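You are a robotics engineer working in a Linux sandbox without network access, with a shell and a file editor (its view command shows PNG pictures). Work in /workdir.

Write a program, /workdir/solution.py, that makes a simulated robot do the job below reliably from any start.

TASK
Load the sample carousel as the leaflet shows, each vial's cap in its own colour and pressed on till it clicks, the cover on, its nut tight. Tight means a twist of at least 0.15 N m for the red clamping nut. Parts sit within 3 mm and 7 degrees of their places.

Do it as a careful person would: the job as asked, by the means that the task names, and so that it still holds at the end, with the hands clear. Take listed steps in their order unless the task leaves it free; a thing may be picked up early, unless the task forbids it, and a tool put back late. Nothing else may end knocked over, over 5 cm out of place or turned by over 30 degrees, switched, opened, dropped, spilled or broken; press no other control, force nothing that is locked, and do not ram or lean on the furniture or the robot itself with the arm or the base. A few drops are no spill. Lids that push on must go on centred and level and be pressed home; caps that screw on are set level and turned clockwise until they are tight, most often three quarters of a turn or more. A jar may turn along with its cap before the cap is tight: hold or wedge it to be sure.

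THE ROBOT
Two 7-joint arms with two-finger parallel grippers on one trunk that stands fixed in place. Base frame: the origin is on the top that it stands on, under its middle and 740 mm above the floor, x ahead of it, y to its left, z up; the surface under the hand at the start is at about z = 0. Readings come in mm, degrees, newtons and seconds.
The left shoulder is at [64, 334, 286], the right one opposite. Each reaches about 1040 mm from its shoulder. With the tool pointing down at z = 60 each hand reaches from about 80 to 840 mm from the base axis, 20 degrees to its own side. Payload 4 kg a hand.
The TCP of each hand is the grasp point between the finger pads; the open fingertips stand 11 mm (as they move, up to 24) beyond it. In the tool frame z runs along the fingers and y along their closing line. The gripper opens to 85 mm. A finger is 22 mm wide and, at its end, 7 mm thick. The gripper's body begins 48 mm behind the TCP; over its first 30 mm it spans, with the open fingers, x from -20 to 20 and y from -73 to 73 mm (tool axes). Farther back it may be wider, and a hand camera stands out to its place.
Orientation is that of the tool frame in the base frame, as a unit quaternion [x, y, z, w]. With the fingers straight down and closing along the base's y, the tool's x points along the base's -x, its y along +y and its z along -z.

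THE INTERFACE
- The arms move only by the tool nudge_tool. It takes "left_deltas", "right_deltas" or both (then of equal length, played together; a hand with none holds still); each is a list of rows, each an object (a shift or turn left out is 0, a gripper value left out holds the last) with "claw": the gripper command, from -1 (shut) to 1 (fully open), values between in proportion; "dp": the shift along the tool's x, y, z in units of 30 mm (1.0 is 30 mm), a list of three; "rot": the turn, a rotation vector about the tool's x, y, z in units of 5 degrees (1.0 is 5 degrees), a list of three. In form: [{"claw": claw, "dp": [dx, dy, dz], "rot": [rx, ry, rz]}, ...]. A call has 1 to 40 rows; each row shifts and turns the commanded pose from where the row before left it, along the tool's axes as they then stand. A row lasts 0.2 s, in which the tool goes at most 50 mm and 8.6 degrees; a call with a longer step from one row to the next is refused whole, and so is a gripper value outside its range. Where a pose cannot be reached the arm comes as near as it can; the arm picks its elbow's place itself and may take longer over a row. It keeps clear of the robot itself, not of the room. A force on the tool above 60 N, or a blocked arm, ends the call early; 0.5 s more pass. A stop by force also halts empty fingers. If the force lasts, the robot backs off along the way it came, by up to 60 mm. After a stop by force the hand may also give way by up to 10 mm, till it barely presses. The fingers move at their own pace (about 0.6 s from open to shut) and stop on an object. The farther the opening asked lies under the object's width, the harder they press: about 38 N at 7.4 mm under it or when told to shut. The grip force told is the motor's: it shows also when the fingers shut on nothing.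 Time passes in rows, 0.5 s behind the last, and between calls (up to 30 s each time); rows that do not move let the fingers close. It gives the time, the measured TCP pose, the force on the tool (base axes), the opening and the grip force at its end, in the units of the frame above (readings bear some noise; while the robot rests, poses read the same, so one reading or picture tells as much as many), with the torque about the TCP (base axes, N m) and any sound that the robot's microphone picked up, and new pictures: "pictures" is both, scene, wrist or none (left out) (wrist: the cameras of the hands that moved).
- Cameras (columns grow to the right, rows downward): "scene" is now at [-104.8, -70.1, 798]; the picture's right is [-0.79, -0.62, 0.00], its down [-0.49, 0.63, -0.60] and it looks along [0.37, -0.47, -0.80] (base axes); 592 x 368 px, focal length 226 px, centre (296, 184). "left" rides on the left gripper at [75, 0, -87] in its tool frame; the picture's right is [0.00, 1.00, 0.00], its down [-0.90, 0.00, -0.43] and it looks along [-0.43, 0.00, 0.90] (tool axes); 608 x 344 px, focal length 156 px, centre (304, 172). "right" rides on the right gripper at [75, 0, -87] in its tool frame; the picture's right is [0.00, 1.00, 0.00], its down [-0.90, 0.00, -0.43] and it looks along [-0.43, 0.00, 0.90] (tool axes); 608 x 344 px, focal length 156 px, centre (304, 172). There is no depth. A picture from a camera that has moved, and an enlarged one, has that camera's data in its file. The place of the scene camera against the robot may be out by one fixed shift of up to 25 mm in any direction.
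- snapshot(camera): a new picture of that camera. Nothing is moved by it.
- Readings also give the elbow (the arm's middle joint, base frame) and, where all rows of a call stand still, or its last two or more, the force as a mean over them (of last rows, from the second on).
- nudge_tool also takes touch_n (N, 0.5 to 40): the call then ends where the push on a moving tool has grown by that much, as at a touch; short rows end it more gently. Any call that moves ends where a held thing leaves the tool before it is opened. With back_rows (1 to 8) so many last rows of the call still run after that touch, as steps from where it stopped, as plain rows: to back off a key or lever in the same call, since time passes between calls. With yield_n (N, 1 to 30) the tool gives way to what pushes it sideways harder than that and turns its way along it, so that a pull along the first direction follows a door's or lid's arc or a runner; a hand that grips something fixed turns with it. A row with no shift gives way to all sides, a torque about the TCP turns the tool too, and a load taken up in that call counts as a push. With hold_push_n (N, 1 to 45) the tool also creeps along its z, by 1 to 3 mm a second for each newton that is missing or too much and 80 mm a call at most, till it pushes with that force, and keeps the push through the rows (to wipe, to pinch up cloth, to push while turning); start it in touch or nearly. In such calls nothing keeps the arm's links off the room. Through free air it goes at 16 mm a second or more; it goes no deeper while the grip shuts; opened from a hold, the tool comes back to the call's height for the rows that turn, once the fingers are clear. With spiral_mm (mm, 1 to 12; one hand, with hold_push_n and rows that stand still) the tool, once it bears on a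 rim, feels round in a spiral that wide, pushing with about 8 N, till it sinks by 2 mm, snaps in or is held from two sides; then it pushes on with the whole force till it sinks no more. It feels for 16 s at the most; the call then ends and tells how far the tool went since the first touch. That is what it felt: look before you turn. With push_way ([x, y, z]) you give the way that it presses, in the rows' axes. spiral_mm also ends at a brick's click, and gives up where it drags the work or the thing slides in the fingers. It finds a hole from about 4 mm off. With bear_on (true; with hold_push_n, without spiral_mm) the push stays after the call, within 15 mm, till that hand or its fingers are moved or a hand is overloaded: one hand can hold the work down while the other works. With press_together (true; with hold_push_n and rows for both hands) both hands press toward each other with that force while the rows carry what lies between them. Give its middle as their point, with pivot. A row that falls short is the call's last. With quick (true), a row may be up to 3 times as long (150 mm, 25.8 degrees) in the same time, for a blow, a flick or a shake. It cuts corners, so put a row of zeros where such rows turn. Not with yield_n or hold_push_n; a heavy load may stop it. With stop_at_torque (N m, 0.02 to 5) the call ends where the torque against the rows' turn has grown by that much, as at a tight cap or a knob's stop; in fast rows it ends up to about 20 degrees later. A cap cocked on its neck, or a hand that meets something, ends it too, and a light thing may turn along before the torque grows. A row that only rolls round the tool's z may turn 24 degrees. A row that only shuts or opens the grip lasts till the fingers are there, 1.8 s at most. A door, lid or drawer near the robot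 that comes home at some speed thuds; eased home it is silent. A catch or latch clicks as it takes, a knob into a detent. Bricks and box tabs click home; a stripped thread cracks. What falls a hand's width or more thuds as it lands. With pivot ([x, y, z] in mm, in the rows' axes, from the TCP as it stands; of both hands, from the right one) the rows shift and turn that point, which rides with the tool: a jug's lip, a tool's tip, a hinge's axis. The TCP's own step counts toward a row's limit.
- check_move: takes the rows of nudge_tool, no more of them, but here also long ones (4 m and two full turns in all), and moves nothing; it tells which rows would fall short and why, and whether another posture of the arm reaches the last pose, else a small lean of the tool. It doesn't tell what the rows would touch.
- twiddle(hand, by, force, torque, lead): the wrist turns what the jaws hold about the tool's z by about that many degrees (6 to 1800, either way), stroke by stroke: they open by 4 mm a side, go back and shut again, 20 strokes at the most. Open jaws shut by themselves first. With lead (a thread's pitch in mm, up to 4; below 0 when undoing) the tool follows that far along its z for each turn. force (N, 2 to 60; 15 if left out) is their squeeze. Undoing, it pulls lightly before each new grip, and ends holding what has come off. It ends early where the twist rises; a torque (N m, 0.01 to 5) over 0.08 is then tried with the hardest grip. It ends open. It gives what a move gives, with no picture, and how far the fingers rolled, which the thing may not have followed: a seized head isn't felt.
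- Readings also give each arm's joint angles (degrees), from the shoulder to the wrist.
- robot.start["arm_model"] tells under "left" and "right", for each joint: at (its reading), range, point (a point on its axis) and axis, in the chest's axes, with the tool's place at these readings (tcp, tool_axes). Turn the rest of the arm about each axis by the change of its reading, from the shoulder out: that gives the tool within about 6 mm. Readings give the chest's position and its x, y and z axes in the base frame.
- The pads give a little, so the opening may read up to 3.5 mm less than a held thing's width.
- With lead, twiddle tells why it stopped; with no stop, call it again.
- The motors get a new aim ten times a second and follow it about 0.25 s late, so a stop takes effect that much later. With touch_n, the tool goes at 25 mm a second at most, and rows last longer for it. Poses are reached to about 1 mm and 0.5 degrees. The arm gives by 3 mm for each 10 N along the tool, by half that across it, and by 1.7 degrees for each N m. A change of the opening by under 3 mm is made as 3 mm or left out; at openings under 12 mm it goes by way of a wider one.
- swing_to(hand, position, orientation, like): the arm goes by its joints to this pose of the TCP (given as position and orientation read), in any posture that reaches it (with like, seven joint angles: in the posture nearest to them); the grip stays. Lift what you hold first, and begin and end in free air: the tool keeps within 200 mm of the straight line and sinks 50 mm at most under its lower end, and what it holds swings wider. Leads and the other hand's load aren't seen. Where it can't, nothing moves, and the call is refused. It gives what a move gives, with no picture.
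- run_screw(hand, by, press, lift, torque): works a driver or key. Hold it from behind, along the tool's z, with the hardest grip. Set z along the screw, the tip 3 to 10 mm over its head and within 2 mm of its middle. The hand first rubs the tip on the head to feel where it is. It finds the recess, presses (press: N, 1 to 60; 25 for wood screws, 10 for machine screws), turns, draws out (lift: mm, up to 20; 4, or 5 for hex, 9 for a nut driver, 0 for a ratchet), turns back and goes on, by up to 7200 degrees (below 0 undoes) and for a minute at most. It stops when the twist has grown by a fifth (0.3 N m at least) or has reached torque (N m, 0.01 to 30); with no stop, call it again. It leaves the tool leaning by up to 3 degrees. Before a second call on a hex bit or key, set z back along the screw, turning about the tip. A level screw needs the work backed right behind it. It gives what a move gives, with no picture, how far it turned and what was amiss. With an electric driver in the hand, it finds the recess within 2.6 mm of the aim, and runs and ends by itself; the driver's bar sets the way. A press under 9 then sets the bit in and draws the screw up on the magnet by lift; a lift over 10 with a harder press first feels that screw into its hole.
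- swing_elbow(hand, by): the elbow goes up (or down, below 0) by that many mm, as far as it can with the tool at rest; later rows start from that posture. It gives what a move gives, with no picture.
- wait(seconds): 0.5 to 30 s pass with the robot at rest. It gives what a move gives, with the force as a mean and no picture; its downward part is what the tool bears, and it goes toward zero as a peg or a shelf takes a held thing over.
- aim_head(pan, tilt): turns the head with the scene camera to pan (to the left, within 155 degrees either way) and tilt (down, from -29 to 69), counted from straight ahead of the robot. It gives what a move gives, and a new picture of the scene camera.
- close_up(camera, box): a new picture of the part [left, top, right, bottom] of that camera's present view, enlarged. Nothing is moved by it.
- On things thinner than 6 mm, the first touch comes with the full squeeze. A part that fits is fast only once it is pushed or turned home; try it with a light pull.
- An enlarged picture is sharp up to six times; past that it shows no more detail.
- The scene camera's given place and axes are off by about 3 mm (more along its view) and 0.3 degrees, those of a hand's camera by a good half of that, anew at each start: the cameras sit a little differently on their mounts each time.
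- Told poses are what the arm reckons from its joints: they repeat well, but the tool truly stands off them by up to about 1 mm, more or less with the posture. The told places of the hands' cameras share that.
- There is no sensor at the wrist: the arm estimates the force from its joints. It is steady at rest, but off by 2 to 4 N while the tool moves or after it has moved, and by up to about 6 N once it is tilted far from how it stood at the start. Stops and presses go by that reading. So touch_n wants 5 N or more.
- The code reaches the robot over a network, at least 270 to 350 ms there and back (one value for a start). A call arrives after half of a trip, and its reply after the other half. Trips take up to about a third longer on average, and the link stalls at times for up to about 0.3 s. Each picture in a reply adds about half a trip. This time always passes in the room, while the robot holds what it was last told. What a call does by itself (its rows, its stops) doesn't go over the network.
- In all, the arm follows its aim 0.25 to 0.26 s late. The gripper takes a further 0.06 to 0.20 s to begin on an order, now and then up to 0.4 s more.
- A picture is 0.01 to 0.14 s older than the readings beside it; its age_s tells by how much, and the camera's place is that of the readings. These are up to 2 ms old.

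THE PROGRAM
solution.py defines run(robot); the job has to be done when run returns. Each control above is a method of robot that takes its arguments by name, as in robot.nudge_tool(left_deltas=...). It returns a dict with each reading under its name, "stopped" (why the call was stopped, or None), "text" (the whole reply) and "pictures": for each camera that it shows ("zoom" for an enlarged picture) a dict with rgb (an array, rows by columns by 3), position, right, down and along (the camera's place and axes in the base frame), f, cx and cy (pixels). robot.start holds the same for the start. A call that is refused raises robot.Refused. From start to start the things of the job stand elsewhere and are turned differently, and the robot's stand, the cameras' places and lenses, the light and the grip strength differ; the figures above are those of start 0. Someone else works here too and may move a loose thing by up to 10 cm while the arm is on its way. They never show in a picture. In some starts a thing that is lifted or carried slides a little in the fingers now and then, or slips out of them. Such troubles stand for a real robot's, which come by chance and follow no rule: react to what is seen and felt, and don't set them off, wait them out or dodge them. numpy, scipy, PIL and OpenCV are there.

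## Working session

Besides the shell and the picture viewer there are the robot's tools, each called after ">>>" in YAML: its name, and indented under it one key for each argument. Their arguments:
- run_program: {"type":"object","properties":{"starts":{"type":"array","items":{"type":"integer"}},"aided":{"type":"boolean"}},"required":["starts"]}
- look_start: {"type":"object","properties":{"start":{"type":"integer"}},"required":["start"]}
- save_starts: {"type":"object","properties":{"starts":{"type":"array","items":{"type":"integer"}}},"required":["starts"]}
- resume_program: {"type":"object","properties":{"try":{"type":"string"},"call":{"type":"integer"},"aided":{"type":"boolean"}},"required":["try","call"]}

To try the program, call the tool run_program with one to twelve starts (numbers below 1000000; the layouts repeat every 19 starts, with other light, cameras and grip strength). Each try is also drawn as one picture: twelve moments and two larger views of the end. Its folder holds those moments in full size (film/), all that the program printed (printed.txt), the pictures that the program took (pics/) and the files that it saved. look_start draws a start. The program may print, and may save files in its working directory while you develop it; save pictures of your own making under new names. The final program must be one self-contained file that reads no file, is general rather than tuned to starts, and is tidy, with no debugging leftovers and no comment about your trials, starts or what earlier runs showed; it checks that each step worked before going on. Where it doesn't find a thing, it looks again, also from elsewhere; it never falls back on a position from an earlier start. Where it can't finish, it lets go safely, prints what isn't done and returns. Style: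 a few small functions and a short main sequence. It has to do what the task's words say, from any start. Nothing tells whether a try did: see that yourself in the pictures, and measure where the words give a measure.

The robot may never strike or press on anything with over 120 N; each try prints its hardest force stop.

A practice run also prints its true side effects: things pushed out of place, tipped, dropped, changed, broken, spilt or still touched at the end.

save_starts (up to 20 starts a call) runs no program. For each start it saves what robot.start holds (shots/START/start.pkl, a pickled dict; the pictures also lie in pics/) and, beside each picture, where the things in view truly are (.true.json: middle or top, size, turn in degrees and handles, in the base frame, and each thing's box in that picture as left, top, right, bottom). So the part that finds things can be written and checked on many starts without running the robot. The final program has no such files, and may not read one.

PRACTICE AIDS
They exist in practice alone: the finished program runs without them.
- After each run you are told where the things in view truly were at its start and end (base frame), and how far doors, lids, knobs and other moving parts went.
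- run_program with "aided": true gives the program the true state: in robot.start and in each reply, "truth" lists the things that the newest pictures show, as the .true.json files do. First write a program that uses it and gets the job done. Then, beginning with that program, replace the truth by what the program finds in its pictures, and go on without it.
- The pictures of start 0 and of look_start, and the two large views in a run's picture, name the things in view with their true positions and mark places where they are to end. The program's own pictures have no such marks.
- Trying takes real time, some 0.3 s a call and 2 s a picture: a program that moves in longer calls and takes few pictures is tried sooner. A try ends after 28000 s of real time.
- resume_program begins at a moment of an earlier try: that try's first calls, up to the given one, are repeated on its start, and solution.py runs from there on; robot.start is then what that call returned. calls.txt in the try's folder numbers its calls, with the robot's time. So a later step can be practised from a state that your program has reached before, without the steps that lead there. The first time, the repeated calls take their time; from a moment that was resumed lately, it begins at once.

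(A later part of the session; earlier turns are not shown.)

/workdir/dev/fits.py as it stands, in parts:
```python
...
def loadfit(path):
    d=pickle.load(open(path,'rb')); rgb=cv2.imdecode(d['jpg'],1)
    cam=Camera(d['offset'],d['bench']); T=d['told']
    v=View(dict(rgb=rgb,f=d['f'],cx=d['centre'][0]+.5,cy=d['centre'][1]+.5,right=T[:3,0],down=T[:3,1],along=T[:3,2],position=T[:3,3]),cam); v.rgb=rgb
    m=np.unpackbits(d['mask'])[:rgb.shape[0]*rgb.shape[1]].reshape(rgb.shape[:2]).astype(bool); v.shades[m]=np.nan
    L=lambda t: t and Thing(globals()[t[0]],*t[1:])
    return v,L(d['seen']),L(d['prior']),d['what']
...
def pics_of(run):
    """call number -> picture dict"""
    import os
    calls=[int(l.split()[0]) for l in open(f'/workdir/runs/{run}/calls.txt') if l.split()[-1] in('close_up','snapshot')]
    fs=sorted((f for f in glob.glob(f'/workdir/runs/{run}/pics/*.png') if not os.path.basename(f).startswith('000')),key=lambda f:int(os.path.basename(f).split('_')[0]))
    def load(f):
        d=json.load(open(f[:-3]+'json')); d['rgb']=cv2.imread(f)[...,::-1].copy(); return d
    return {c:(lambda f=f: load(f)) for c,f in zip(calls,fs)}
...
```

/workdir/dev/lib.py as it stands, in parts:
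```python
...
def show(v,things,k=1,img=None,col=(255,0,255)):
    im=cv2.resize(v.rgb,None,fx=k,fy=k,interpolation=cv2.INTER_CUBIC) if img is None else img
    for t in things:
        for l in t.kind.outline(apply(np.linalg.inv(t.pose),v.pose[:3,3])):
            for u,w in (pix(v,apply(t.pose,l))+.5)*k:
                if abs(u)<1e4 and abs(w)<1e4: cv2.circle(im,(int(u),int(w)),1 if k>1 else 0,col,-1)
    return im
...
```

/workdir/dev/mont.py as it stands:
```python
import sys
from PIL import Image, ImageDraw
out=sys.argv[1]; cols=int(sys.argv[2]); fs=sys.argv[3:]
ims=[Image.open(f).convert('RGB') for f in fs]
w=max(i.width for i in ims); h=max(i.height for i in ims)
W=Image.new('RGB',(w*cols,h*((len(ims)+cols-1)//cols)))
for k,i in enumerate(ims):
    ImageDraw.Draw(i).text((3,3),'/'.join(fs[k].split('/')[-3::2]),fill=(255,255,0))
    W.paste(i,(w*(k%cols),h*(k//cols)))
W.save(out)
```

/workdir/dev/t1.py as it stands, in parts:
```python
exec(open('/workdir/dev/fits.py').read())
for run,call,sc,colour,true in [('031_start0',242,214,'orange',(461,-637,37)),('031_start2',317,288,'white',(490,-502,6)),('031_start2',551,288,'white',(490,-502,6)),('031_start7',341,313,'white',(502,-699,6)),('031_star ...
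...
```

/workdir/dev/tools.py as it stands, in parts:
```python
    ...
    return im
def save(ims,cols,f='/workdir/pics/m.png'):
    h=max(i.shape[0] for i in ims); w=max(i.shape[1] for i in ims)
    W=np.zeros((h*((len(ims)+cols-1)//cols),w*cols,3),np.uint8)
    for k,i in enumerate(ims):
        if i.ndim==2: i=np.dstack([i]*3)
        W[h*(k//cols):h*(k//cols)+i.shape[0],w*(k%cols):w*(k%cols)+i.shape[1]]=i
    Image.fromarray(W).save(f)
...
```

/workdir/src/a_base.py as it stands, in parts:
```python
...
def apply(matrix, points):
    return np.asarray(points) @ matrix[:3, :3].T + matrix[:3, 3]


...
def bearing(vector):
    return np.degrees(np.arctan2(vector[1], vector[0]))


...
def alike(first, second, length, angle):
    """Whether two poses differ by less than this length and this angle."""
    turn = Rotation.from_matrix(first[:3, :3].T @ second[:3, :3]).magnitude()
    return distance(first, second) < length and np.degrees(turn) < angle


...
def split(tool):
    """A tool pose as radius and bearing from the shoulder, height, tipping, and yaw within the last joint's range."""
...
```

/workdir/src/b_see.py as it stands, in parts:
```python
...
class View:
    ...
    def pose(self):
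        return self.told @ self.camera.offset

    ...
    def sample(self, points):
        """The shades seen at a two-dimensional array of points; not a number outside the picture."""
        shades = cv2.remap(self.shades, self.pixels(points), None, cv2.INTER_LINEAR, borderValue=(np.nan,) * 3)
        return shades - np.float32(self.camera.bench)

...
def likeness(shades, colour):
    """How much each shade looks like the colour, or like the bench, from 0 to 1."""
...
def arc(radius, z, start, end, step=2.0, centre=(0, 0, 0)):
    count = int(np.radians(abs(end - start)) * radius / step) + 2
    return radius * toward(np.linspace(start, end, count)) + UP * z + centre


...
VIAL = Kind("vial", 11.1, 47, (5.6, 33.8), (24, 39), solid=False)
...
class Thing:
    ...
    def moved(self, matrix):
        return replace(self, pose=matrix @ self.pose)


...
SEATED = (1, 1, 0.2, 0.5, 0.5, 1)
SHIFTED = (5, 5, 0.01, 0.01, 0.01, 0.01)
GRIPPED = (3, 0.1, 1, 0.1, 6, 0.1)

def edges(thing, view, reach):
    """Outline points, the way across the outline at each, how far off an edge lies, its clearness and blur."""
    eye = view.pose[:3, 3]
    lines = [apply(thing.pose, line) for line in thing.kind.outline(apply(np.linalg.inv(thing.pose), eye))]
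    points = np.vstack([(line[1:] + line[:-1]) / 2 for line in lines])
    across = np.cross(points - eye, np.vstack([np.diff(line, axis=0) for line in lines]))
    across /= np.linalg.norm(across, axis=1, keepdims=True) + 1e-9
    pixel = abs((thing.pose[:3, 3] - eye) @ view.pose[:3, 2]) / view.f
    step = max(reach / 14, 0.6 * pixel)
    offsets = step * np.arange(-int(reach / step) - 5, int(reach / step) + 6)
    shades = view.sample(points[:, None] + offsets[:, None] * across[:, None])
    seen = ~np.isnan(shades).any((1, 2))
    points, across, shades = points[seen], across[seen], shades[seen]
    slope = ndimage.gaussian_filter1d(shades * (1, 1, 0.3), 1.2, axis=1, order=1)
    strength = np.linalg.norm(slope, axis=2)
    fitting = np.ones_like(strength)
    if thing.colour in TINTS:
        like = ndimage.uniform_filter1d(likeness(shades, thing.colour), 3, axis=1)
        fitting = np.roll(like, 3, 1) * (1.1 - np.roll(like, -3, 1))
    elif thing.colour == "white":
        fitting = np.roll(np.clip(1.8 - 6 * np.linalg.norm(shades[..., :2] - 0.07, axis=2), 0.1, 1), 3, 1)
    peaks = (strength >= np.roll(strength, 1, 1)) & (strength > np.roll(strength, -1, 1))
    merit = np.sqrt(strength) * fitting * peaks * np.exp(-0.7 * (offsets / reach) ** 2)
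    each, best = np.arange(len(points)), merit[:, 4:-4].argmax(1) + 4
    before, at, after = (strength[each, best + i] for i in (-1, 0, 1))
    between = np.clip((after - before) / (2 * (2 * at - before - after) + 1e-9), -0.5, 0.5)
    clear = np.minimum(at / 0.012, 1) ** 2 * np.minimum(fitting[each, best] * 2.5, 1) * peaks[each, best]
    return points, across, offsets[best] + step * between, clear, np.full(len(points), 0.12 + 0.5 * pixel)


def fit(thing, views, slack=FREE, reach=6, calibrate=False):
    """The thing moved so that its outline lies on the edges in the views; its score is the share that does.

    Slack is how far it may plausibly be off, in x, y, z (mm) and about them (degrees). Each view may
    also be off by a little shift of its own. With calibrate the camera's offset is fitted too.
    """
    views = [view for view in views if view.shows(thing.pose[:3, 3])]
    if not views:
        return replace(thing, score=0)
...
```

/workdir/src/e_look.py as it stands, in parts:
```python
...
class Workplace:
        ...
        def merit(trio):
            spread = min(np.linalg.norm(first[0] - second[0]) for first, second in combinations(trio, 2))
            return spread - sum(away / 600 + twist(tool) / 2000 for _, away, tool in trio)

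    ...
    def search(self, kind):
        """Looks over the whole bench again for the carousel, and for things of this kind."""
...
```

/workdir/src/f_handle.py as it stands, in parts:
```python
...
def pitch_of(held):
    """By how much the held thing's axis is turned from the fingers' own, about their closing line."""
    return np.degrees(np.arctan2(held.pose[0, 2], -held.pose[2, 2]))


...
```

```bash
cd /workdir; sed -n 230,242p runs/032_start96/calls.txt | cut -c1-200; cat > dev/t2.py <<'E'
exec(open('/workdir/dev/fits.py').read())
P=pics_of('032_start96'); ks=[k for k in sorted(P) if 226<=k<=267]; print(ks)
ks=[k for k in ks if k<=238]+ks[-3:]
ims=[P[k]()['rgb'] for k in ks]
for k,im in zip(ks,ims): cv2.putText(im,str(k),(4,18),0,.6,(255,255,0),2)
while len(ims)%3: ims.append(0*ims[0])
cv2.imwrite('pics/m.png',np.vstack([np.hstack(ims[i:i+3]) for i in range(0,len(ims),3)])[...,::-1])
E
python dev/t2.py
```

```text
230 393.3 s nudge_tool
231 394.3 s nudge_tool
232 396.6 s nudge_tool
233 396.9 s close_up
234 399.0 s nudge_tool
235 400.0 s nudge_tool
236 401.7 s nudge_tool
237 403.2 s nudge_tool
238 403.6 s close_up
239 404.8 s nudge_tool
240 406.2 s nudge_tool
241 407.5 s nudge_tool
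242 409.4 s nudge_tool
[226, 228, 229, 233, 238, 245, 247, 249, 251, 253, 255, 257, 259, 261, 263, 265, 267]
```

View /workdir/pics/m.png

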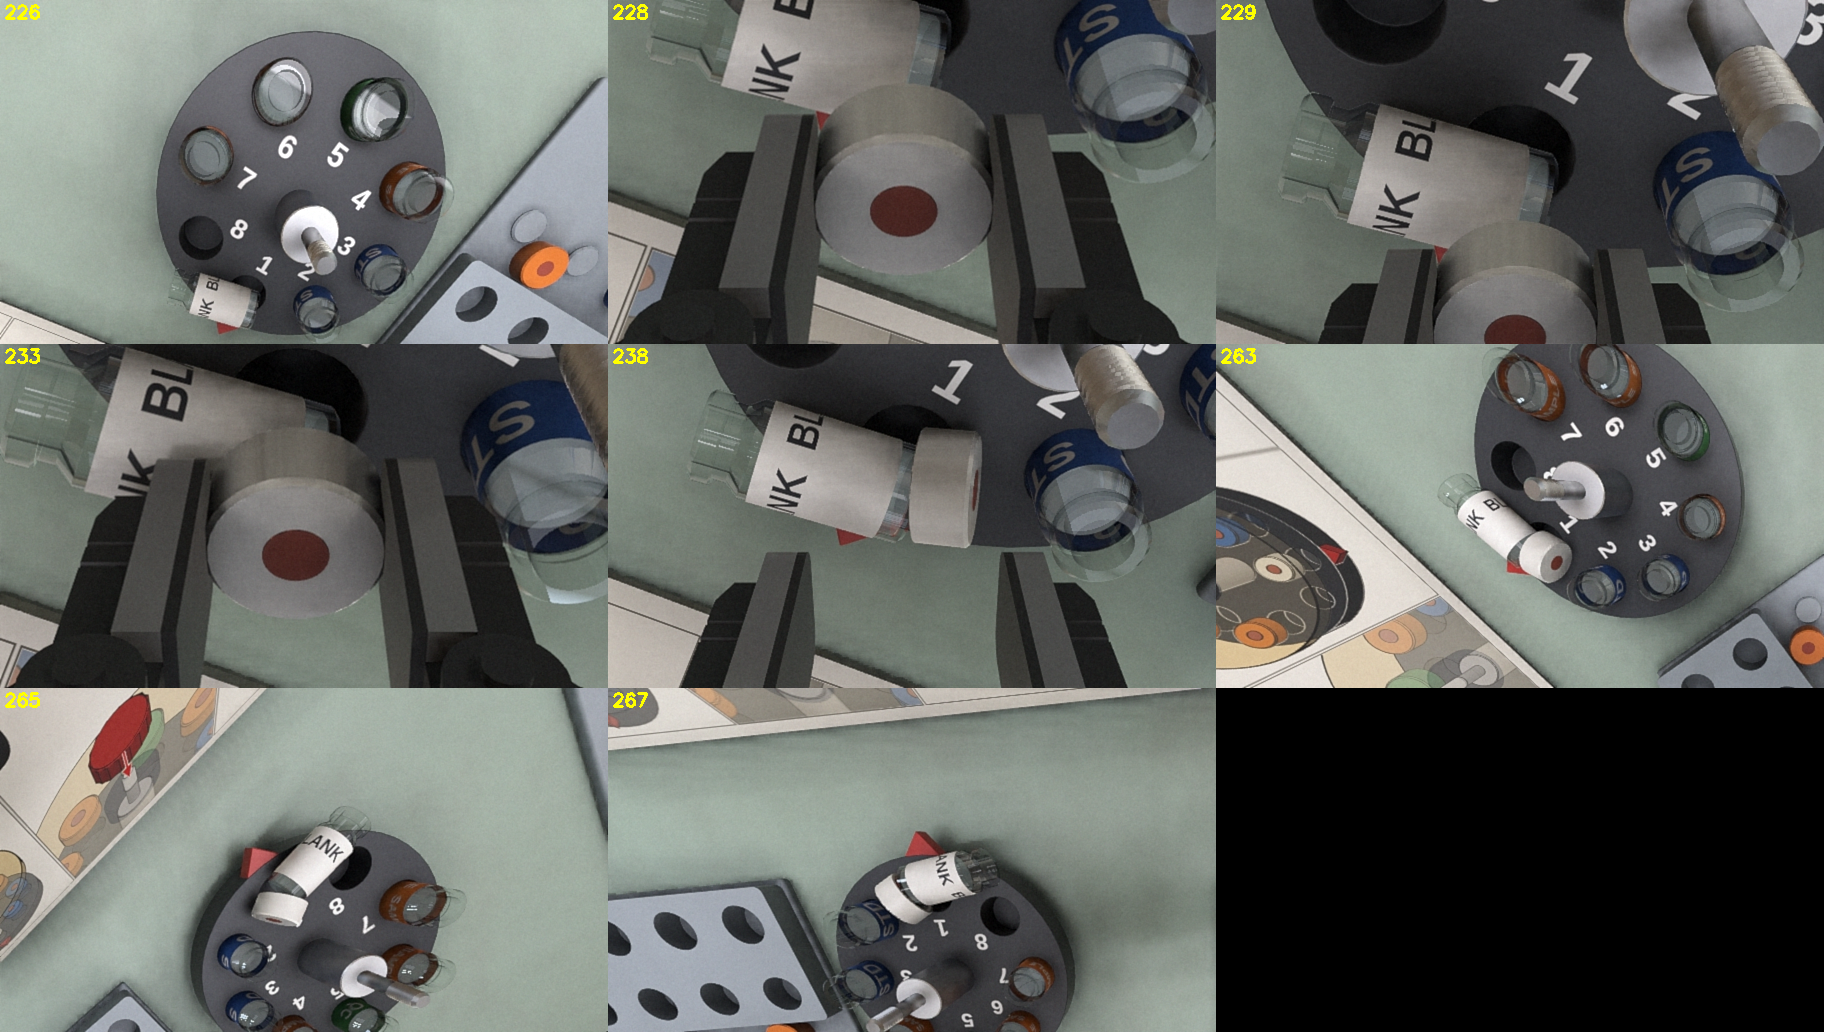

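```bash
cd /workdir; grep -n -A26 "load_vial 0" runs/032_start96/log.txt | cut -c1-200; cd runs/032_start96; ls fit*.jpg | head -42 | tr '\n' ' '
```

```text
6:127s c53 ===== load_vial 0
7-127s c53 choose 0.00 5 (330.3 -14.8 -230.0 0.0 -0.1 -0.0 160.7) 0
8-142s c57 hover white vial (377.4 -419.2 29.5) 0.07 0.77 (1.1 -0.6 -0.0)
9-146s c59 gripped 21.80 43.90 (-0.3 0.5 -0.1)
10-147s c61 in hand white vial 0.90 (-1.2 0.0 35.8) (-1.7 0.0 9.4) -20.02
11-147s c61 choose 1.35 5 (559.1 -21.5 -221.7 11.8 16.2 0.0 144.0) 0
12-153s c65 track 0.96 (-0.2 0.1) -0.01
13-157s c67 in hand white vial 0.73 (-0.9 0.0 35.9) (0.3 -0.0 0.0) -21.23
14-157s c68 track 0.95 (-0.0 -0.1) 0.03
15-160s c70   above (-0.7 0.6)
16-163s c71 lower vial True (1.1 -0.1 5.1) 12.53 
17-166s c74 track 0.87 (0.0 0.0) -0.05
18-166s c75 in place white vial 0.35 (2.1 0.3 0.0) 0.35
19-166s c75 ===== load_vial 1
20-166s c75 choose 0.38 5 (242.4 -6.7 -236.0 0.0 -0.0 -0.0 180.0) 0
21-175s c80 hover blue vial (291.2 -363.4 23.5) 0.00 0.85 (0.2 -0.0 -0.0)
22-179s c82 gripped 21.80 43.20 (-0.4 -0.4 -0.1)
23-181s c84 in hand blue vial 0.80 (-7.1 0.0 26.9) (-0.1 0.0 0.4) 0.80
24-181s c84 choose 0.52 4 (512.0 -21.1 -228.1 -0.7 -0.5 0.0 126.0) 0
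25-186s c88 track 0.98 (0.3 0.1) 0.05
26-191s c90 in hand blue vial 0.78 (-7.2 0.0 26.9) (-0.1 0.0 0.0) 0.55
27-191s c91 track 0.94 (0.2 -0.1) -0.01
28-194s c93   above (0.3 0.1)
29-197s c94 lower vial True (-0.3 -0.1 -0.9) 6.58 
30-200s c97 track 0.94 (-0.0 0.2) -0.02
31-200s c98 in place blue vial 0.72 (-0.4 -0.2 -0.0) 0.45
32-200s c98 ===== load_vial 2
fit0057.jpg fit0061.jpg fit0065.jpg fit0067.jpg fit0068.jpg fit0074.jpg fit0075.jpg fit0080.jpg fit0084.jpg fit0088.jpg fit0090.jpg fit0091.jpg fit0097.jpg fit0098.jpg fit0103.jpg fit0107.jpg fit0111.jpg fit0113.jpg fit0114.jpg fit0120.jpg fit0121.jpg fit0126.jpg fit0130.jpg fit0134.jpg fit0136.jpg fit0137.jpg fit0143.jpg fit0144.jpg fit0149.jpg fit0153.jpg fit0157.jpg fit0159.jpg fit0160.jpg fit0166.jpg fit0167.jpg fit0172.jpg fit0176.jpg fit0180.jpg fit0182.jpg fit0183.jpg fit0189.jpg fit0190.jpg 
```

```bash
cd /workdir/runs/032_start96; python ../../dev/mont.py ../../pics/m.png 3 fit0057.jpg fit0061.jpg fit0067.jpg fit0074.jpg fit0075.jpg fit0088.jpg
```

```text
(no output)
```

View /workdir/pics/m.png

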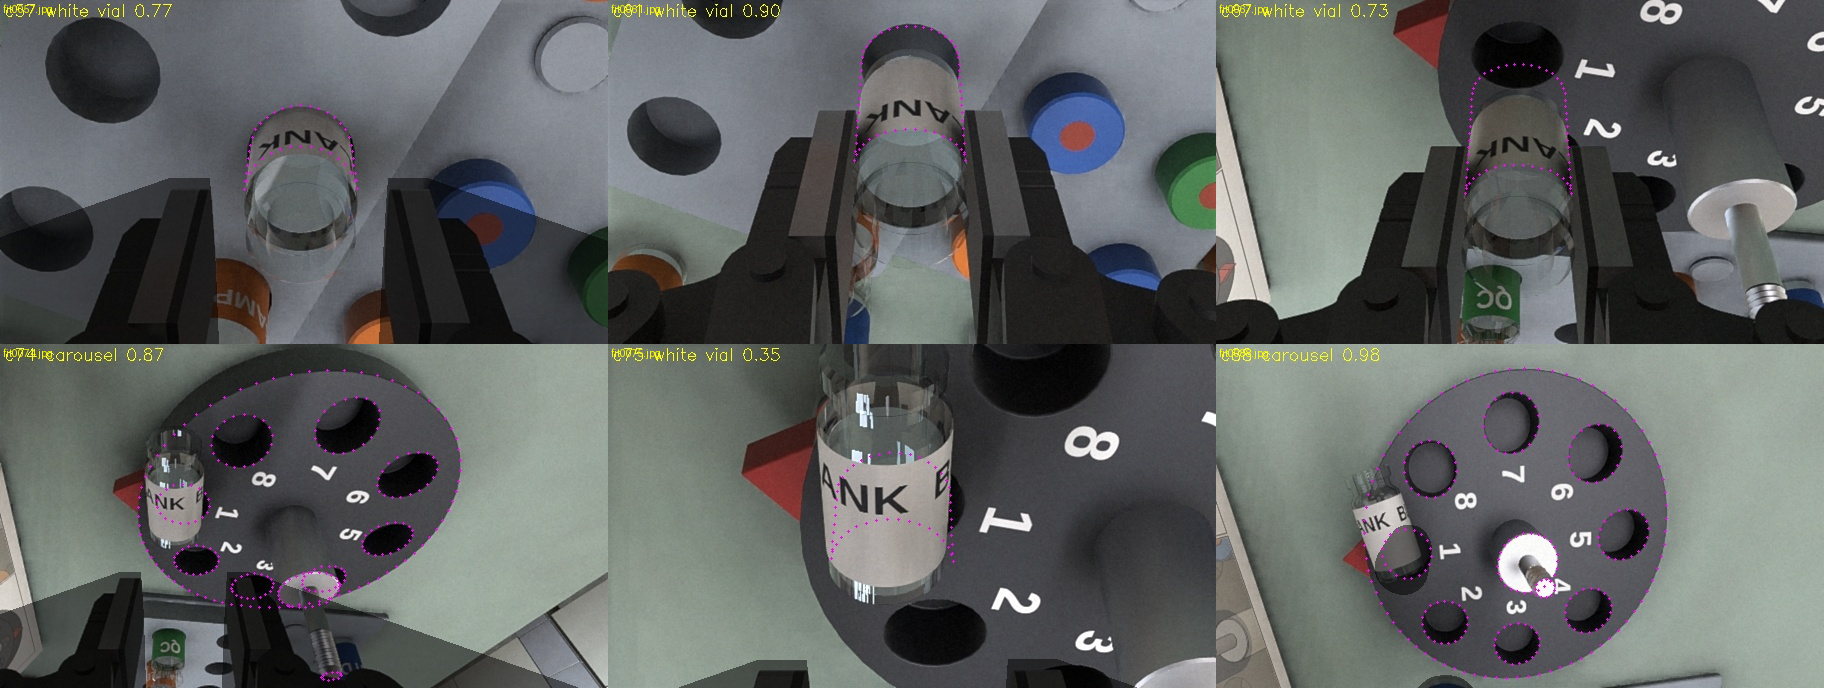

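```bash
cd /workdir; python - <<'E'
import glob,re,collections,numpy as np
np.set_printoptions(suppress=True,precision=2,linewidth=200)
S=collections.defaultdict(list); low=[]; H=collections.defaultdict(list)
for f in sorted(glob.glob('runs/02[4-7]_*/log.txt')+glob.glob('runs/03[12]_*/log.txt')):
    step=''; r=f.split('/')[1]
    for l in open(f):
        if '=====' in l: step=l.split()[3]
        c=l.split()[1]
        m=re.search(r'in place (\w+ ?\w*) (\d\S+) \((\S+) (\S+) (\S+)\) (\S+)',l)
        if m: S[step,m[1]].append((float(m[2]),round(float(np.hypot(float(m[3]),float(m[4]))),1),float(m[5]),float(m[6]),r,c))
        m=re.search(r'lower vial (\w+) \(\S+ \S+ (\S+)\) (\S+)',l)
        if m: low.append((float(m[3]),float(m[2]),m[1],r,c))
        m=re.search(r'in hand (\w+ ?\w*) (\d\S+) \(.*?\) \((\S+) (\S+) (\S+)\) (\S+)',l)
        if m and np.hypot(float(m[3]),float(m[5]))>2.5: H[m[1]].append((float(m[2]),float(m[3]),float(m[5]),float(m[6]),r,c))
for k,v in sorted(S.items()):
    a=np.array([x[:4] for x in v]); print(k,len(v),'score',np.sort(a[:,0])[:6],np.median(a[:,0]),'dev',np.sort(a[:,1])[::-1][:5],'tilt',np.sort(a[:,3])[::-1][:3])
print(len(low),np.percentile([x[0] for x in low],[0,5,50,90,95])); print([x for x in sorted(low) if x[0]>8.6][:30])
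for k,v in H.items(): print(k,v[:14])
E
```

```text
('cap_vial', 'blue cap') 96 score [0.81 0.84 0.84 0.84 0.85 0.86] 0.93 dev [1.4 1.2 1.2 1.  1. ] tilt [1.39 1.22 1.1 ]
('cap_vial', 'blue vial') 137 score [0.4  0.42 0.44 0.44 0.44 0.46] 0.66 dev [2.5 0.9 0.7 0.7 0.6] tilt [0. 0. 0.]
('cap_vial', 'green cap') 45 score [0.86 0.88 0.88 0.89 0.89 0.89] 0.92 dev [1.2 1.1 1.  0.9 0.8] tilt [1.43 1.35 1.26]
('cap_vial', 'green vial') 58 score [0.41 0.42 0.43 0.43 0.43 0.47] 0.66 dev [0.8 0.8 0.8 0.7 0.7] tilt [0. 0. 0.]
('cap_vial', 'orange cap') 135 score [0.85 0.88 0.88 0.9  0.9  0.9 ] 0.94 dev [1.1 1.1 0.9 0.9 0.9] tilt [2.03 1.95 1.89]
('cap_vial', 'orange vial') 206 score [0.43 0.45 0.45 0.45 0.45 0.46] 0.7 dev [0.8 0.8 0.8 0.7 0.7] tilt [0. 0. 0.]
('cap_vial', 'white cap') 48 score [0.34 0.87 0.88 0.88 0.89 0.89] 0.93 dev [1.3 1.3 1.3 1.3 1.2] tilt [1.83 1.55 1.38]
('cap_vial', 'white vial') 60 score [0.49 0.61 0.71 0.77 0.78 0.81] 0.93 dev [0.6 0.6 0.6 0.6 0.6] tilt [0. 0. 0.]
('fit_cover', 'cover') 43 score [0.84 0.84 0.86 0.86 0.86 0.86] 0.9 dev [1.5 1.4 1.4 1.4 1.3] tilt [0.5  0.46 0.45]
('fit_nut', 'nut') 300 score [0.05 0.9  0.91 0.91 0.91 0.92] 0.98 dev [0.9 0.9 0.9 0.9 0.9] tilt [2.11 1.43 1.15]
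('load_vial', 'blue vial') 106 score [0.5  0.55 0.55 0.55 0.59 0.59] 0.72 dev [0.8 0.6 0.6 0.6 0.5] tilt [0.55 0.55 0.55]
('load_vial', 'green vial') 51 score [0.55 0.58 0.59 0.6  0.62 0.63] 0.73 dev [0.8 0.6 0.6 0.5 0.5] tilt [0.53 0.53 0.52]
('load_vial', 'orange vial') 152 score [0.43 0.48 0.52 0.55 0.55 0.58] 0.74 dev [0.6 0.6 0.5 0.5 0.5] tilt [0.6  0.57 0.57]
('load_vial', 'white vial') 54 score [0.35 0.54 0.73 0.75 0.79 0.82] 0.945 dev [2.1 0.7 0.6 0.5 0.5] tilt [0.61 0.57 0.56]
('start_nut', 'nut') 19 score [0.86 0.89 0.91 0.91 0.93 0.93] 0.95 dev [0.8 0.4 0.4 0.4 0.3] tilt [2.02 1.   1.  ]
('tighten_nut', 'nut') 237 score [0.93 0.93 0.95 0.95 0.95 0.95] 0.98 dev [0.9 0.9 0.8 0.8 0.8] tilt [0.4  0.33 0.32]
377 [ 5.67  6.18  6.92  8.01 10.29]
[(8.91, 1.5, 'True', '024_start10', 'c180'), (9.06, 1.6, 'True', '027_start78', 'c71'), (9.09, 1.7, 'True', '024_start13', 'c194'), (9.49, 2.1, 'True', '027_start85', 'c112'), (9.66, 2.2, 'True', '027_start80', 'c140'), (9.68, 2.2, 'True', '025_start60', 'c197'), (9.68, 2.2, 'True', '031_start8', 'c169'), (9.9, 2.4, 'True', '032_start101', 'c215'), (9.91, 2.5, 'True', '024_start8', 'c204'), (10.09, 2.6, 'True', '025_start72', 'c70'), (11.09, 3.7, 'True', '031_start12', 'c135'), (11.4, 3.9, 'True', '027_start79', 'c82'), (11.42, 3.9, 'True', '032_start99', 'c71'), (12.17, 4.7, 'True', '025_start57', 'c83'), (12.53, 5.1, 'True', '032_start96', 'c71'), (17.66, 10.3, 'True', '031_start0', 'c405'), (18.81, 11.4, 'True', '031_start0', 'c468'), (19.34, 11.8, 'True', '031_start0', 'c426'), (20.39, 13.0, 'True', '031_start0', 'c412'), (22.19, 14.8, 'True', '024_start4', 'c117'), (22.56, 15.1, 'True', '025_start64', 'c163'), (22.7, 15.2, 'True', '031_start0', 'c419'), (23.11, 15.7, 'True', '031_start0', 'c454'), (23.26, 15.8, 'True', '031_start0',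 'c440'), (23.32, 15.8, 'True', '031_start0', 'c433'), (23.73, 16.2, 'True', '031_start0', 'c461'), (24.14, 16.7, 'True', '031_start0', 'c447'), (28.18, 20.9, 'True', '031_start0', 'c376'), (31.54, 24.2, 'True', '031_start0', 'c347')]
nut [(0.78, 1.8, -1.9, 28.96, '024_start1', 'c452'), (0.82, 2.3, -2.1, 28.87, '027_start77', 'c507'), (0.8, 1.8, -2.1, 28.96, '027_start78', 'c468'), (0.84, 2.2, -2.2, 28.69, '027_start82', 'c506'), (0.75, 0.8, -2.4, 3.27, '027_start89', 'c683'), (0.72, 7.6, -19.6, -2.63, '031_start4', 'c1402'), (0.6, -4.2, 7.1, -46.56, '031_start4', 'c1422'), (0.83, 2.1, -1.8, 29.59, '032_start101', 'c489')]
blue vial [(0.76, -0.6, 4.2, -66.98, '024_start11', 'c122'), (0.9, -1.4, 4.2, -59.64, '024_start11', 'c137')]
green vial [(0.81, 0.2, 2.6, -76.0, '024_start6', 'c152'), (0.86, -1.3, 3.3, -57.15, '024_start6', 'c167'), (0.75, -1.8, 1.8, 96.64, '025_start62', 'c152'), (0.75, 2.7, 0.2, 1.36, '031_start8', 'c165')]
orange vial [(0.87, -2.8, 2.6, 117.06, '025_start70', 'c273'), (0.79, -4.5, -6.1, -27.57, '031_start0', 'c350'), (0.72, -3.3, -13.5, -25.73, '031_start0', 'c379')]
white vial [(0.9, -1.7, 9.4, -20.02, '032_start96', 'c61')]
```

```bash
cd /workdir; cat > dev/t2.py <<'E'
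exec(open('/workdir/dev/fits.py').read())
v,seen,prior,_=loadfit('runs/032_start96/fit0061.pkl')
n=fit(prior,[v],GRIPPED,3); print('nominal',n.score,n.middle,pitch_of(n),prior.middle,pitch_of(prior))
v2,s2,p2,_=loadfit('runs/032_start96/fit0067.pkl'); n2=fit(prior,[v2],GRIPPED,3); print('nominal2',n2.score,n2.middle,pitch_of(n2))
for name,t,w in (('true',prior,v),('false',seen,v),('true2',prior,v2),('false2',s2,v2)):
    side=bearing(apply(np.linalg.inv(t.pose),w.pose[:3,3]))
    patch=np.array([arc(VIAL.radius,z,side-50,side+50,1) for z in np.linspace(7,32,9)])
    s=w.sample(apply(t.pose,patch)); print(name,np.median(s,1).T,likeness(s,'white').mean(1),sep='\n')
cv2.imwrite('pics/m.png',np.hstack([show(v,[prior],k=2)[:,350:850],show(v,[n],k=2)[:,350:850],show(v2,[n2],k=2)[:,350:850]])[...,::-1])
E
OMP_NUM_THREADS=1 python dev/t2.py
```

```text
nominal 0.5998908609757191 [ 0.34  0.01 26.33] 4.668932127912168 [ 0.46  0.   26.44] 0.0700256063938432
nominal2 0.6875 [ 0.52  0.01 26.02] 5.116709633013218
true
[[ 0.03  0.1   0.1   0.11  0.1   0.11  0.11  0.11  0.11]
 [ 0.11  0.04  0.04  0.04  0.03  0.03  0.03  0.04  0.02]
 [-0.77 -0.35 -0.33 -0.3  -0.28 -0.3  -0.32 -0.87 -0.71]]
[0.13 0.6  0.6  0.6  0.6  0.6  0.6  0.46 0.48]
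false
[[ 0.02  0.03  0.03  0.1   0.11  0.11  0.11  0.11  0.12]
 [ 0.12  0.13  0.12  0.04  0.04  0.03  0.03  0.04  0.02]
 [-1.09 -1.15 -0.84 -0.36 -0.3  -0.29 -0.3  -0.88 -0.34]]
[0.02 0.01 0.09 0.6  0.6  0.6  0.6  0.35 0.56]
true2
[[ 0.06  0.11  0.12  0.1   0.1   0.11  0.11  0.08  0.09]
 [ 0.09 -0.02 -0.03 -0.03 -0.03 -0.03 -0.02 -0.03 -0.04]
 [-1.09 -0.79 -0.78 -0.74 -0.72 -0.7  -0.69 -1.05 -1.01]]
[0.34 0.49 0.45 0.4  0.45 0.42 0.47 0.14 0.06]
false2
[[ 0.09  0.09  0.07  0.09  0.1   0.11  0.1   0.08  0.09]
 [ 0.09  0.07  0.1  -0.01 -0.04 -0.03 -0.04 -0.03 -0.05]
 [-2.82 -2.59 -1.09 -0.83 -0.76 -0.71 -0.68 -1.23 -0.72]]
[0.07 0.22 0.37 0.49 0.39 0.39 0.37 0.12 0.17]
```

View /workdir/pics/m.png

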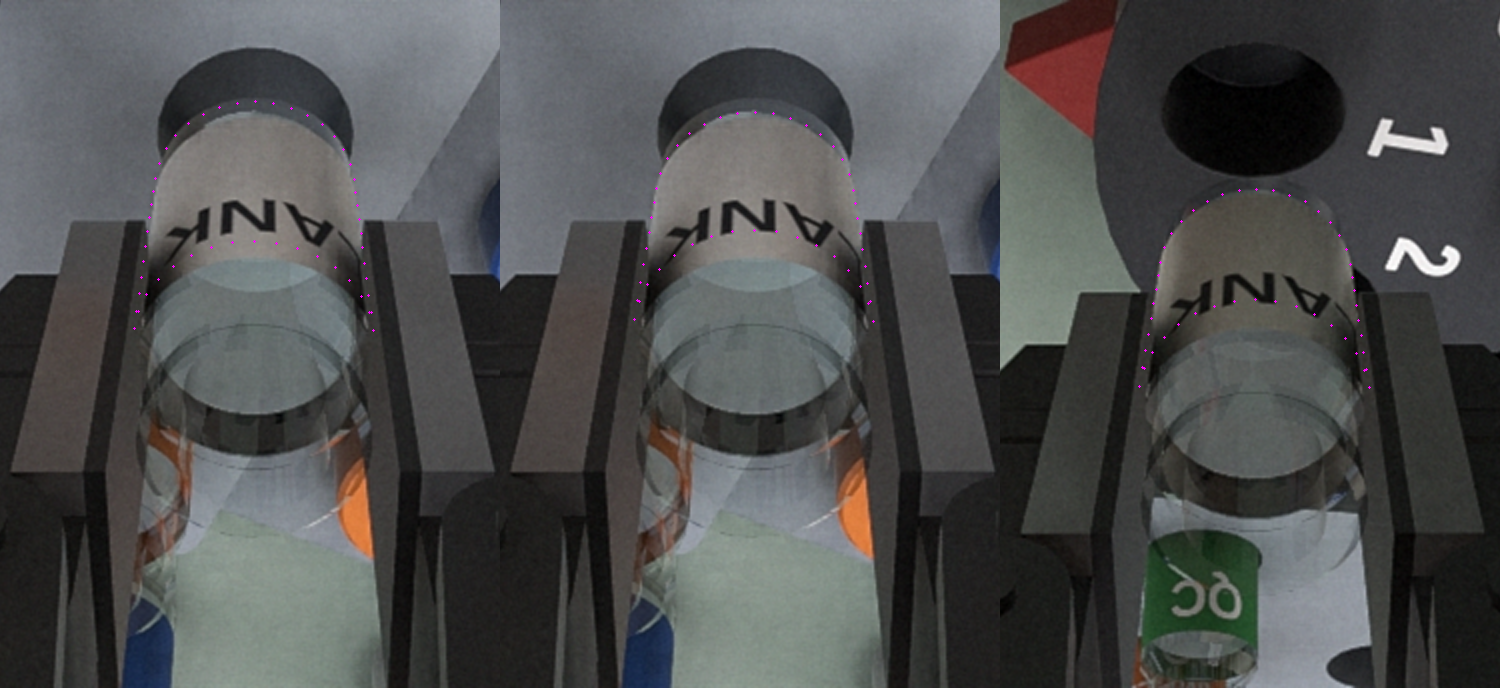

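```bash
cd /workdir; cat > dev/wv.py <<'E'
exec(open('/workdir/dev/fits.py').read())
import re,os
def collect(name):
    out=[]
    for f in sorted(glob.glob('runs/02[4-7]_*/log.txt')+glob.glob('runs/03[12]_*/log.txt')):
        for l in open(f):
            m=re.match(r'\S+ c(\d+) (hover|in hand|in place) '+name,l)
            p=f[:-7]+f'fit{int(m[1]):04d}.pkl' if m else None
            if m and os.path.exists(p): out.append((m[2],p))
    return out
if __name__=='__main__':
    C=collect('white vial'); print(collections.Counter(k for k,_ in C) if 0 else len(C))
    T={'label':[],'above':[],'below':[],'side':[]}
    for k,p in C:
        if k!='in hand': continue
        v,seen,prior,_=loadfit(p)
        if seen.score<.8 or '96' in p: continue
        side=bearing(apply(np.linalg.inv(seen.pose),v.pose[:3,3]))
        def med(zs,r=VIAL.radius): return np.nanmedian(v.sample(apply(seen.pose,np.array([arc(r,z,side-60,side+60,1) for z in zs]))).reshape(-1,3),0)
        T['label'].append(med([8,12,16,20])); T['above'].append(med([36,38])); T['below'].append(med([1,3])); T['side'].append(med([31,32.5]))
    for k,a in T.items():
        a=np.array(a); print(k,len(a)); print(np.nanpercentile(np.c_[a,a[:,0]-a[:,1]],[0,5,50,95,100],0).T)
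E
OMP_NUM_THREADS=1 python dev/wv.py
```

```text
288
label 42
[[ 0.05  0.06  0.1   0.15  0.15]
 [-0.06 -0.04  0.03  0.07  0.1 ]
 [-0.77 -0.68 -0.33  0.07  0.38]
 [-0.04 -0.01  0.07  0.17  0.2 ]]
above 42
[[-0.04 -0.02  0.03  0.13  0.16]
 [-0.04 -0.03  0.05  0.07  0.08]
 [-1.09 -0.76 -0.42 -0.23 -0.1 ]
 [-0.1  -0.07 -0.02  0.14  0.19]]
below 42
[[-0.03 -0.03  0.05  0.1   0.29]
 [-0.04 -0.01  0.11  0.12  0.13]
 [-2.39 -1.97 -1.62 -0.19 -0.  ]
 [-0.1  -0.1  -0.05  0.01  0.29]]
side 42
[[ 0.06  0.07  0.11  0.15  0.15]
 [-0.07 -0.05  0.02  0.08  0.1 ]
 [-1.38 -1.29 -0.6  -0.18  0.02]
 [-0.05 -0.01  0.09  0.2   0.22]]
```

```bash
cd /workdir; cat > dev/t2.py <<'E'
exec(open('/workdir/dev/wv.py').read().split("if __name__")[0])
import inspect,warnings; warnings.simplefilter('ignore')
SRC=open('/workdir/src/b_see.py').read(); SRC=SRC[SRC.index('def edges'):SRC.index('def fit(')]
OLD='''        fitting = np.roll(np.clip(1.8 - 6 * np.linalg.norm(shades[..., :2] - 0.07, axis=2), 0.1, 1), 3, 1)
'''
def variant(w,c,floor):
    return OLD+f'''        if len(shades) and not thing.kind.solid:
            tints = ndimage.uniform_filter1d(shades[..., :2], 3, axis=1)
            own = np.median(tints[:, :len(offsets)//2-2].reshape(-1,2), 0)
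            like = np.exp(-(np.linalg.norm(tints - own, axis=2) / {w}) ** 2)
            fitting *= np.roll(like + {floor}, 3, 1) * ({c} - np.roll(like, -3, 1))
'''
C=[(k,p,loadfit(p)) for k,p in collect('white vial')]
def run(new):
    exec(SRC.replace(OLD,new),globals()); R={'in hand':[],'hover':[],'in place':[]}; bad=[]
    for k,p,(v,seen,prior,_) in C:
        if '96/fit0067' in p: prior=loadfit(p.replace('67.','61.'))[2]
        if k=='in hand':
            t=fit(prior,[v],GRIPPED,3); sl=[pose(prior.middle+(0,0,z),(0,turn,0))@pose(-prior.middle) for z,turn in product((-16,-8,0,8),(-25,0,25))]
            far=[f.score for f in (fit(prior.moved(s),[v],(8,.1,4,.1,20,.1),6) for s in sl) if not alike(f.pose,t.pose,3,8)]
            r=(t.score,(t.middle-prior.middle)[0],pitch_of(t)-pitch_of(prior),max(far,default=0)-t.score)
        elif k=='hover': t=fit(prior,[v],SHIFTED,4); r=(t.score,*(t.middle-prior.middle)[:2],0)
        else: t=fit(prior,[v],SEATED,3); r=(t.score,np.linalg.norm(t.middle-prior.middle),0,0)
        if 'start96' in p: bad.append((k,np.round(r,2).tolist()))
        else: R[k].append(r)
    for k,a in R.items(): print('  ',k,len(a),*[np.percentile(c,[0,5,50,95,100]) for c in np.array(a).T if c.any()])
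    print('  ',bad)
for name,new in [('old',OLD)]+[(a,variant(*a)) for a in [(.06,1.35,0),(.08,1.35,0),(.05,1.3,.1)]][int(sys.argv[1])::2]:
    if name=='old' and sys.argv[1]=='0': continue
    print(name); run(new)
E
export OMP_NUM_THREADS=1; python dev/t2.py 0 > /tmp/a & python dev/t2.py 1; wait; cat /tmp/a
```

```text
old
   in hand 112 [0.57 0.67 0.77 0.88 0.89] [-1.98 -1.52 -0.19  1.02  1.42] [-4.49 -1.55  0.2   5.25  6.29] [-0.2  -0.04  0.08  0.19  0.26]
   hover 59 [0.52 0.63 0.71 0.91 0.96] [-0.82 -0.31  1.12  1.74  2.31] [-1.46 -1.25 -0.29  0.47  0.65]
   in place 112 [0.54 0.84 0.95 1.   1.  ] [0.03 0.11 0.37 0.67 0.72]
   [('hover', [0.77, 1.05, -0.65, 0.0]), ('in hand', [0.6, -0.11, 4.6, 0.3]), ('in hand', [0.69, 0.07, 5.05, 0.23]), ('in place', [0.35, 2.31, 0.0, 0.0]), ('in place', [0.51, 0.32, 0.0, 0.0])]
(0.08, 1.35, 0)
   in hand 112 [0.51 0.6  0.71 0.84 0.9 ] [-2.38 -1.97 -0.74  1.    1.55] [-6.62 -4.97 -0.09  4.54  6.99] [-0.35 -0.12  0.07  0.22  0.35]
   hover 59 [0.33 0.54 0.65 0.92 0.96] [-1.03 -0.8  -0.1   1.2   1.71] [-1.46 -0.98 -0.09  0.69  0.81]
   in place 112 [0.46 0.63 0.81 0.95 0.98] [0.02 0.09 0.36 0.66 0.77]
   [('hover', [0.43, 0.35, -0.38, 0.0]), ('in hand', [0.61, -1.29, -0.13, 0.22]), ('in hand', [0.75, -1.24, -0.22, 0.11]), ('in place', [0.21, 1.98, 0.0, 0.0]), ('in place', [0.3, 0.76, 0.0, 0.0])]
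(0.06, 1.35, 0)
   in hand 112 [0.49 0.54 0.67 0.81 0.89] [-2.32 -2.02 -0.75  1.01  1.75] [-6.6  -5.05 -0.03  4.69  8.38] [-0.29 -0.1   0.09  0.22  0.28]
   hover 59 [0.45 0.51 0.62 0.89 0.92] [-1.01 -0.79  0.1   1.41  1.69] [-1.5  -1.14 -0.14  0.61  0.76]
   in place 112 [0.45 0.57 0.79 0.95 0.99] [0.04 0.1  0.36 0.65 0.78]
   [('hover', [0.59, -0.04, -0.23, 0.0]), ('in hand', [0.63, -1.35, -0.14, 0.22]), ('in hand', [0.76, -1.25, -0.13, 0.09]), ('in place', [0.1, 1.53, 0.0, 0.0]), ('in place', [0.33, 1.79, 0.0, 0.0])]
(0.05, 1.3, 0.1)
   in hand 112 [0.5  0.54 0.67 0.79 0.87] [-2.38 -1.99 -0.66  1.    1.81] [-6.59 -1.56  0.03  4.8   8.5 ] [-0.34 -0.09  0.08  0.21  0.28]
   hover 59 [0.45 0.5  0.62 0.87 0.91] [-1.03 -0.79  0.2   1.47  1.69] [-1.5  -1.15 -0.24  0.63  0.75]
   in place 112 [0.45 0.57 0.79 0.95 0.99] [0.02 0.1  0.35 0.64 0.8 ]
   [('hover', [0.68, -0.16, -0.18, 0.0]), ('in hand', [0.64, -1.34, 0.02, 0.23]), ('in hand', [0.76, -1.26, -0.13, 0.08]), ('in place', [0.18, 2.24, 0.0, 0.0]), ('in place', [0.3, 1.2, 0.0, 0.0])]
```

```bash
cd /workdir; cat > dev/t2.py <<'E'
exec(open('/workdir/dev/wv.py').read().split("if __name__")[0])
import inspect,warnings; warnings.simplefilter('ignore')
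SRC=open('/workdir/src/b_see.py').read(); SRC=SRC[SRC.index('def edges'):SRC.index('def fit(')]
OLD='''    each, best = np.arange(len(points)), merit[:, 4:-4].argmax(1) + 4
'''
def variant(w,c,floor):
    return f'''    if len(shades) and thing.colour=="white" and not thing.kind.solid:
            tints = ndimage.uniform_filter1d(shades[..., :2], 3, axis=1)
            own = np.median(tints[:, :len(offsets)//2-2].reshape(-1,2), 0)
            like = np.exp(-(np.linalg.norm(tints - own, axis=2) / {w}) ** 2)
            merit *= np.roll(like + {floor}, 3, 1) * ({c} - np.roll(like, -3, 1))
'''+OLD
def var2(k):
    return f'''    if thing.colour=="white" and not thing.kind.solid:
            merit *= np.linalg.norm(slope[..., :2], axis=2) ** {k}
'''+OLD
def var3(k):
    return f'''    if thing.colour=="white" and not thing.kind.solid:
            warmth = ndimage.uniform_filter1d(shades[..., 0] - shades[..., 1], 3, axis=1)
            merit *= np.clip(np.roll(warmth, 3, 1) - np.roll(warmth, -3, 1), {k}, 0.08)
'''+OLD
C=[(k,p,loadfit(p)) for k,p in collect('white vial')]
def run(new):
    exec(SRC.replace(OLD,new),globals()); R={'in hand':[],'hover':[],'in place':[]}; bad=[]; first={}; pair=[]
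    for k,p,(v,seen,prior,_) in C:
        if k=='in hand':
            d=p.rsplit('/',1)[0]; prior=first.setdefault(d,prior)
            t=fit(prior,[v],GRIPPED,3); r=(t.score,(t.middle-prior.middle)[0],pitch_of(t)-pitch_of(prior))
        elif k=='hover': first.pop(p.rsplit('/',1)[0],0); t=fit(prior,[v],SHIFTED,4); r=(t.score,*(t.middle-prior.middle)[:2])
        else: t=fit(prior,[v],SEATED,3); r=(t.score,np.linalg.norm(t.middle-prior.middle),0)
        if 'start96' in p: bad.append((k,np.round(r,2).tolist()))
        else: R[k].append(r)
    for k,a in R.items(): print('  ',k,len(a),*[np.percentile(c,[0,5,25,50,75,95,100]).round(2-(i>0)) for i,c in enumerate(np.array(a).T) if c.any()])
    print('  ',bad)
V=[('old',OLD)]+[(a,variant(*a)) for a in [(.06,1.2,0),(.08,1.2,0)]]+[(('v2',k),var2(k)) for k in (.5,1)]+[(('v3',k),var3(k)) for k in (.01,.02,.03)]
for name,new in V[int(sys.argv[1])::2]:
    print(name); run(new)
E
export OMP_NUM_THREADS=1; python dev/t2.py 1 > /tmp/a & python dev/t2.py 0; wait; cat /tmp/a
```

```text
old
   in hand 112 [0.57 0.66 0.71 0.77 0.8  0.87 0.89] [-2.  -1.6 -0.9 -0.3  0.1  0.7  1.3] [-4.7 -1.1 -0.2  1.3  4.9  6.4  8.9]
   hover 59 [0.52 0.63 0.68 0.71 0.79 0.91 0.96] [-0.8 -0.3  0.6  1.1  1.4  1.7  2.3] [-1.5 -1.2 -0.7 -0.3  0.1  0.5  0.7]
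   in place 112 [0.54 0.84 0.93 0.95 0.98 1.   1.  ] [0.  0.1 0.2 0.4 0.5 0.7 0.7]
   [('hover', [0.77, 1.05, -0.65]), ('in hand', [0.6, -0.11, 4.6]), ('in hand', [0.69, 0.07, 5.05]), ('in place', [0.35, 2.31, 0.0]), ('in place', [0.51, 0.32, 0.0])]
(0.08, 1.2, 0)
   in hand 112 [0.58 0.64 0.67 0.71 0.75 0.83 0.93] [-2.5 -2.1 -1.6 -1.3 -0.2  0.5  1.6] [-4.6 -1.3 -0.4 -0.1  0.4  6.6 10.7]
   hover 59 [0.49 0.54 0.61 0.66 0.69 0.91 0.96] [-1.  -0.9 -0.4 -0.1  0.4  1.1  1.6] [-1.4 -1.  -0.4 -0.1  0.2  0.7  0.8]
   in place 112 [0.44 0.64 0.77 0.83 0.88 0.95 0.95] [0.  0.1 0.2 0.3 0.5 0.7 0.8]
   [('hover', [0.6, 0.84, -0.6]), ('in hand', [0.63, -1.32, -0.15]), ('in hand', [0.73, -1.23, -0.1]), ('in place', [0.19, 1.56, 0.0]), ('in place', [0.3, 0.96, 0.0])]
('v2', 1)
   in hand 112 [0.5  0.62 0.68 0.73 0.77 0.81 0.86] [-2.2 -2.1 -1.7 -1.3 -0.6  0.5  1.3] [-5.1 -4.3 -0.5 -0.2  0.3  2.2  6.5]
   hover 59 [0.45 0.52 0.55 0.59 0.67 0.92 0.96] [-1.  -0.9 -0.3  0.1  0.9  1.4  1.6] [-1.5 -1.2 -0.4 -0.2  0.2  0.6  0.7]
   in place 112 [0.49 0.66 0.76 0.81 0.85 0.9  0.93] [0.  0.1 0.2 0.4 0.5 0.7 0.9]
   [('hover', [0.59, -0.27, -0.05]), ('in hand', [0.63, -1.3, -0.08]), ('in hand', [0.71, -1.29, -0.09]), ('in place', [0.32, 1.55, 0.0]), ('in place', [0.3, 2.01, 0.0])]
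('v3', 0.02)
   in hand 112 [0.53 0.63 0.69 0.73 0.77 0.82 0.94] [-2.5 -2.1 -1.7 -1.3 -0.6  0.6  0.8] [-4.7 -1.1 -0.5 -0.2  0.2  0.7 10.1]
   hover 59 [0.43 0.52 0.57 0.61 0.68 0.88 0.95] [-1.  -0.9 -0.5 -0.2  0.2  0.9  1.2] [-1.3 -1.  -0.4 -0.1  0.2  0.7  0.8]
   in place 112 [0.48 0.73 0.79 0.84 0.88 0.93 1.  ] [0.  0.1 0.2 0.4 0.5 0.7 0.8]
   [('hover', [0.57, -0.3, -0.1]), ('in hand', [0.67, -1.45, -0.11]), ('in hand', [0.75, -1.33, -0.2]), ('in place', [0.22, 2.07, 0.0]), ('in place', [0.38, 1.05, 0.0])]
(0.06, 1.2, 0)
   in hand 112 [0.55 0.59 0.65 0.71 0.74 0.83 0.88] [-2.4 -2.1 -1.6 -1.3 -0.2  0.5  1.6] [-4.6 -1.  -0.3 -0.   0.4  7.3 10.7]
   hover 59 [0.47 0.52 0.61 0.65 0.71 0.91 0.93] [-1.  -0.8 -0.3  0.   0.7  1.4  1.7] [-1.5 -1.  -0.5 -0.1  0.2  0.6  0.8]
   in place 112 [0.48 0.6  0.75 0.82 0.88 0.96 0.98] [0.  0.1 0.2 0.4 0.5 0.7 0.8]
   [('hover', [0.5, 0.12, -0.29]), ('in hand', [0.62, -1.28, -0.03]), ('in hand', [0.77, -1.26, -0.14]), ('in place', [0.2, 1.95, 0.0]), ('in place', [0.33, 1.17, 0.0])]
('v2', 0.5)
   in hand 112 [0.56 0.62 0.72 0.77 0.79 0.85 0.93] [-2.3 -2.1 -1.7 -1.2 -0.5  0.5  0.8] [-4.8 -3.4 -0.5 -0.2  0.3  4.5  5.7]
   hover 59 [0.48 0.53 0.58 0.66 0.73 0.93 0.98] [-0.8 -0.8 -0.1  0.5  1.1  1.5  2.1] [-1.5 -1.2 -0.6 -0.2  0.1  0.5  0.7]
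   in place 112 [0.51 0.74 0.82 0.86 0.9  0.95 0.98] [0.1 0.1 0.2 0.4 0.4 0.6 0.8]
   [('hover', [0.66, 1.02, -0.65]), ('in hand', [0.63, -1.26, -0.18]), ('in hand', [0.67, 0.26, 6.05]), ('in place', [0.27, 2.33, 0.0]), ('in place', [0.36, 1.69, 0.0])]
('v3', 0.01)
   in hand 112 [0.55 0.61 0.67 0.71 0.76 0.8  0.82] [-2.5 -2.1 -1.7 -1.3 -0.6  0.6  0.8] [-4.7 -1.  -0.5 -0.2  0.2  0.7 10. ]
   hover 59 [0.48 0.51 0.57 0.6  0.69 0.9  0.92] [-1.  -0.8 -0.4 -0.2  0.2  0.9  1.2] [-1.4 -1.  -0.4 -0.1  0.2  0.7  0.8]
   in place 112 [0.49 0.64 0.76 0.81 0.87 0.91 0.98] [0.  0.1 0.2 0.4 0.5 0.6 0.8]
   [('hover', [0.45, 0.5, -0.45]), ('in hand', [0.63, -1.52, -0.05]), ('in hand', [0.74, -1.36, -0.21]), ('in place', [0.26, 1.55, 0.0]), ('in place', [0.26, 0.35, 0.0])]
('v3', 0.03)
   in hand 112 [0.6  0.65 0.71 0.76 0.79 0.84 0.88] [-2.5 -2.1 -1.7 -1.3 -0.6  0.5  0.8] [-4.8 -1.  -0.5 -0.2  0.2  0.9  8.8]
   hover 59 [0.45 0.51 0.57 0.61 0.69 0.91 0.95] [-1.1 -0.9 -0.4 -0.2  0.2  1.   1.3] [-1.3 -1.  -0.4 -0.1  0.2  0.7  0.8]
   in place 112 [0.51 0.75 0.81 0.85 0.89 0.95 1.  ] [0.  0.1 0.2 0.4 0.5 0.7 0.8]
   [('hover', [0.57, -0.3, -0.1]), ('in hand', [0.69, -1.46, -0.17]), ('in hand', [0.75, -1.33, -0.22]), ('in place', [0.26, 2.48, 0.0]), ('in place', [0.35, 0.35, 0.0])]
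```

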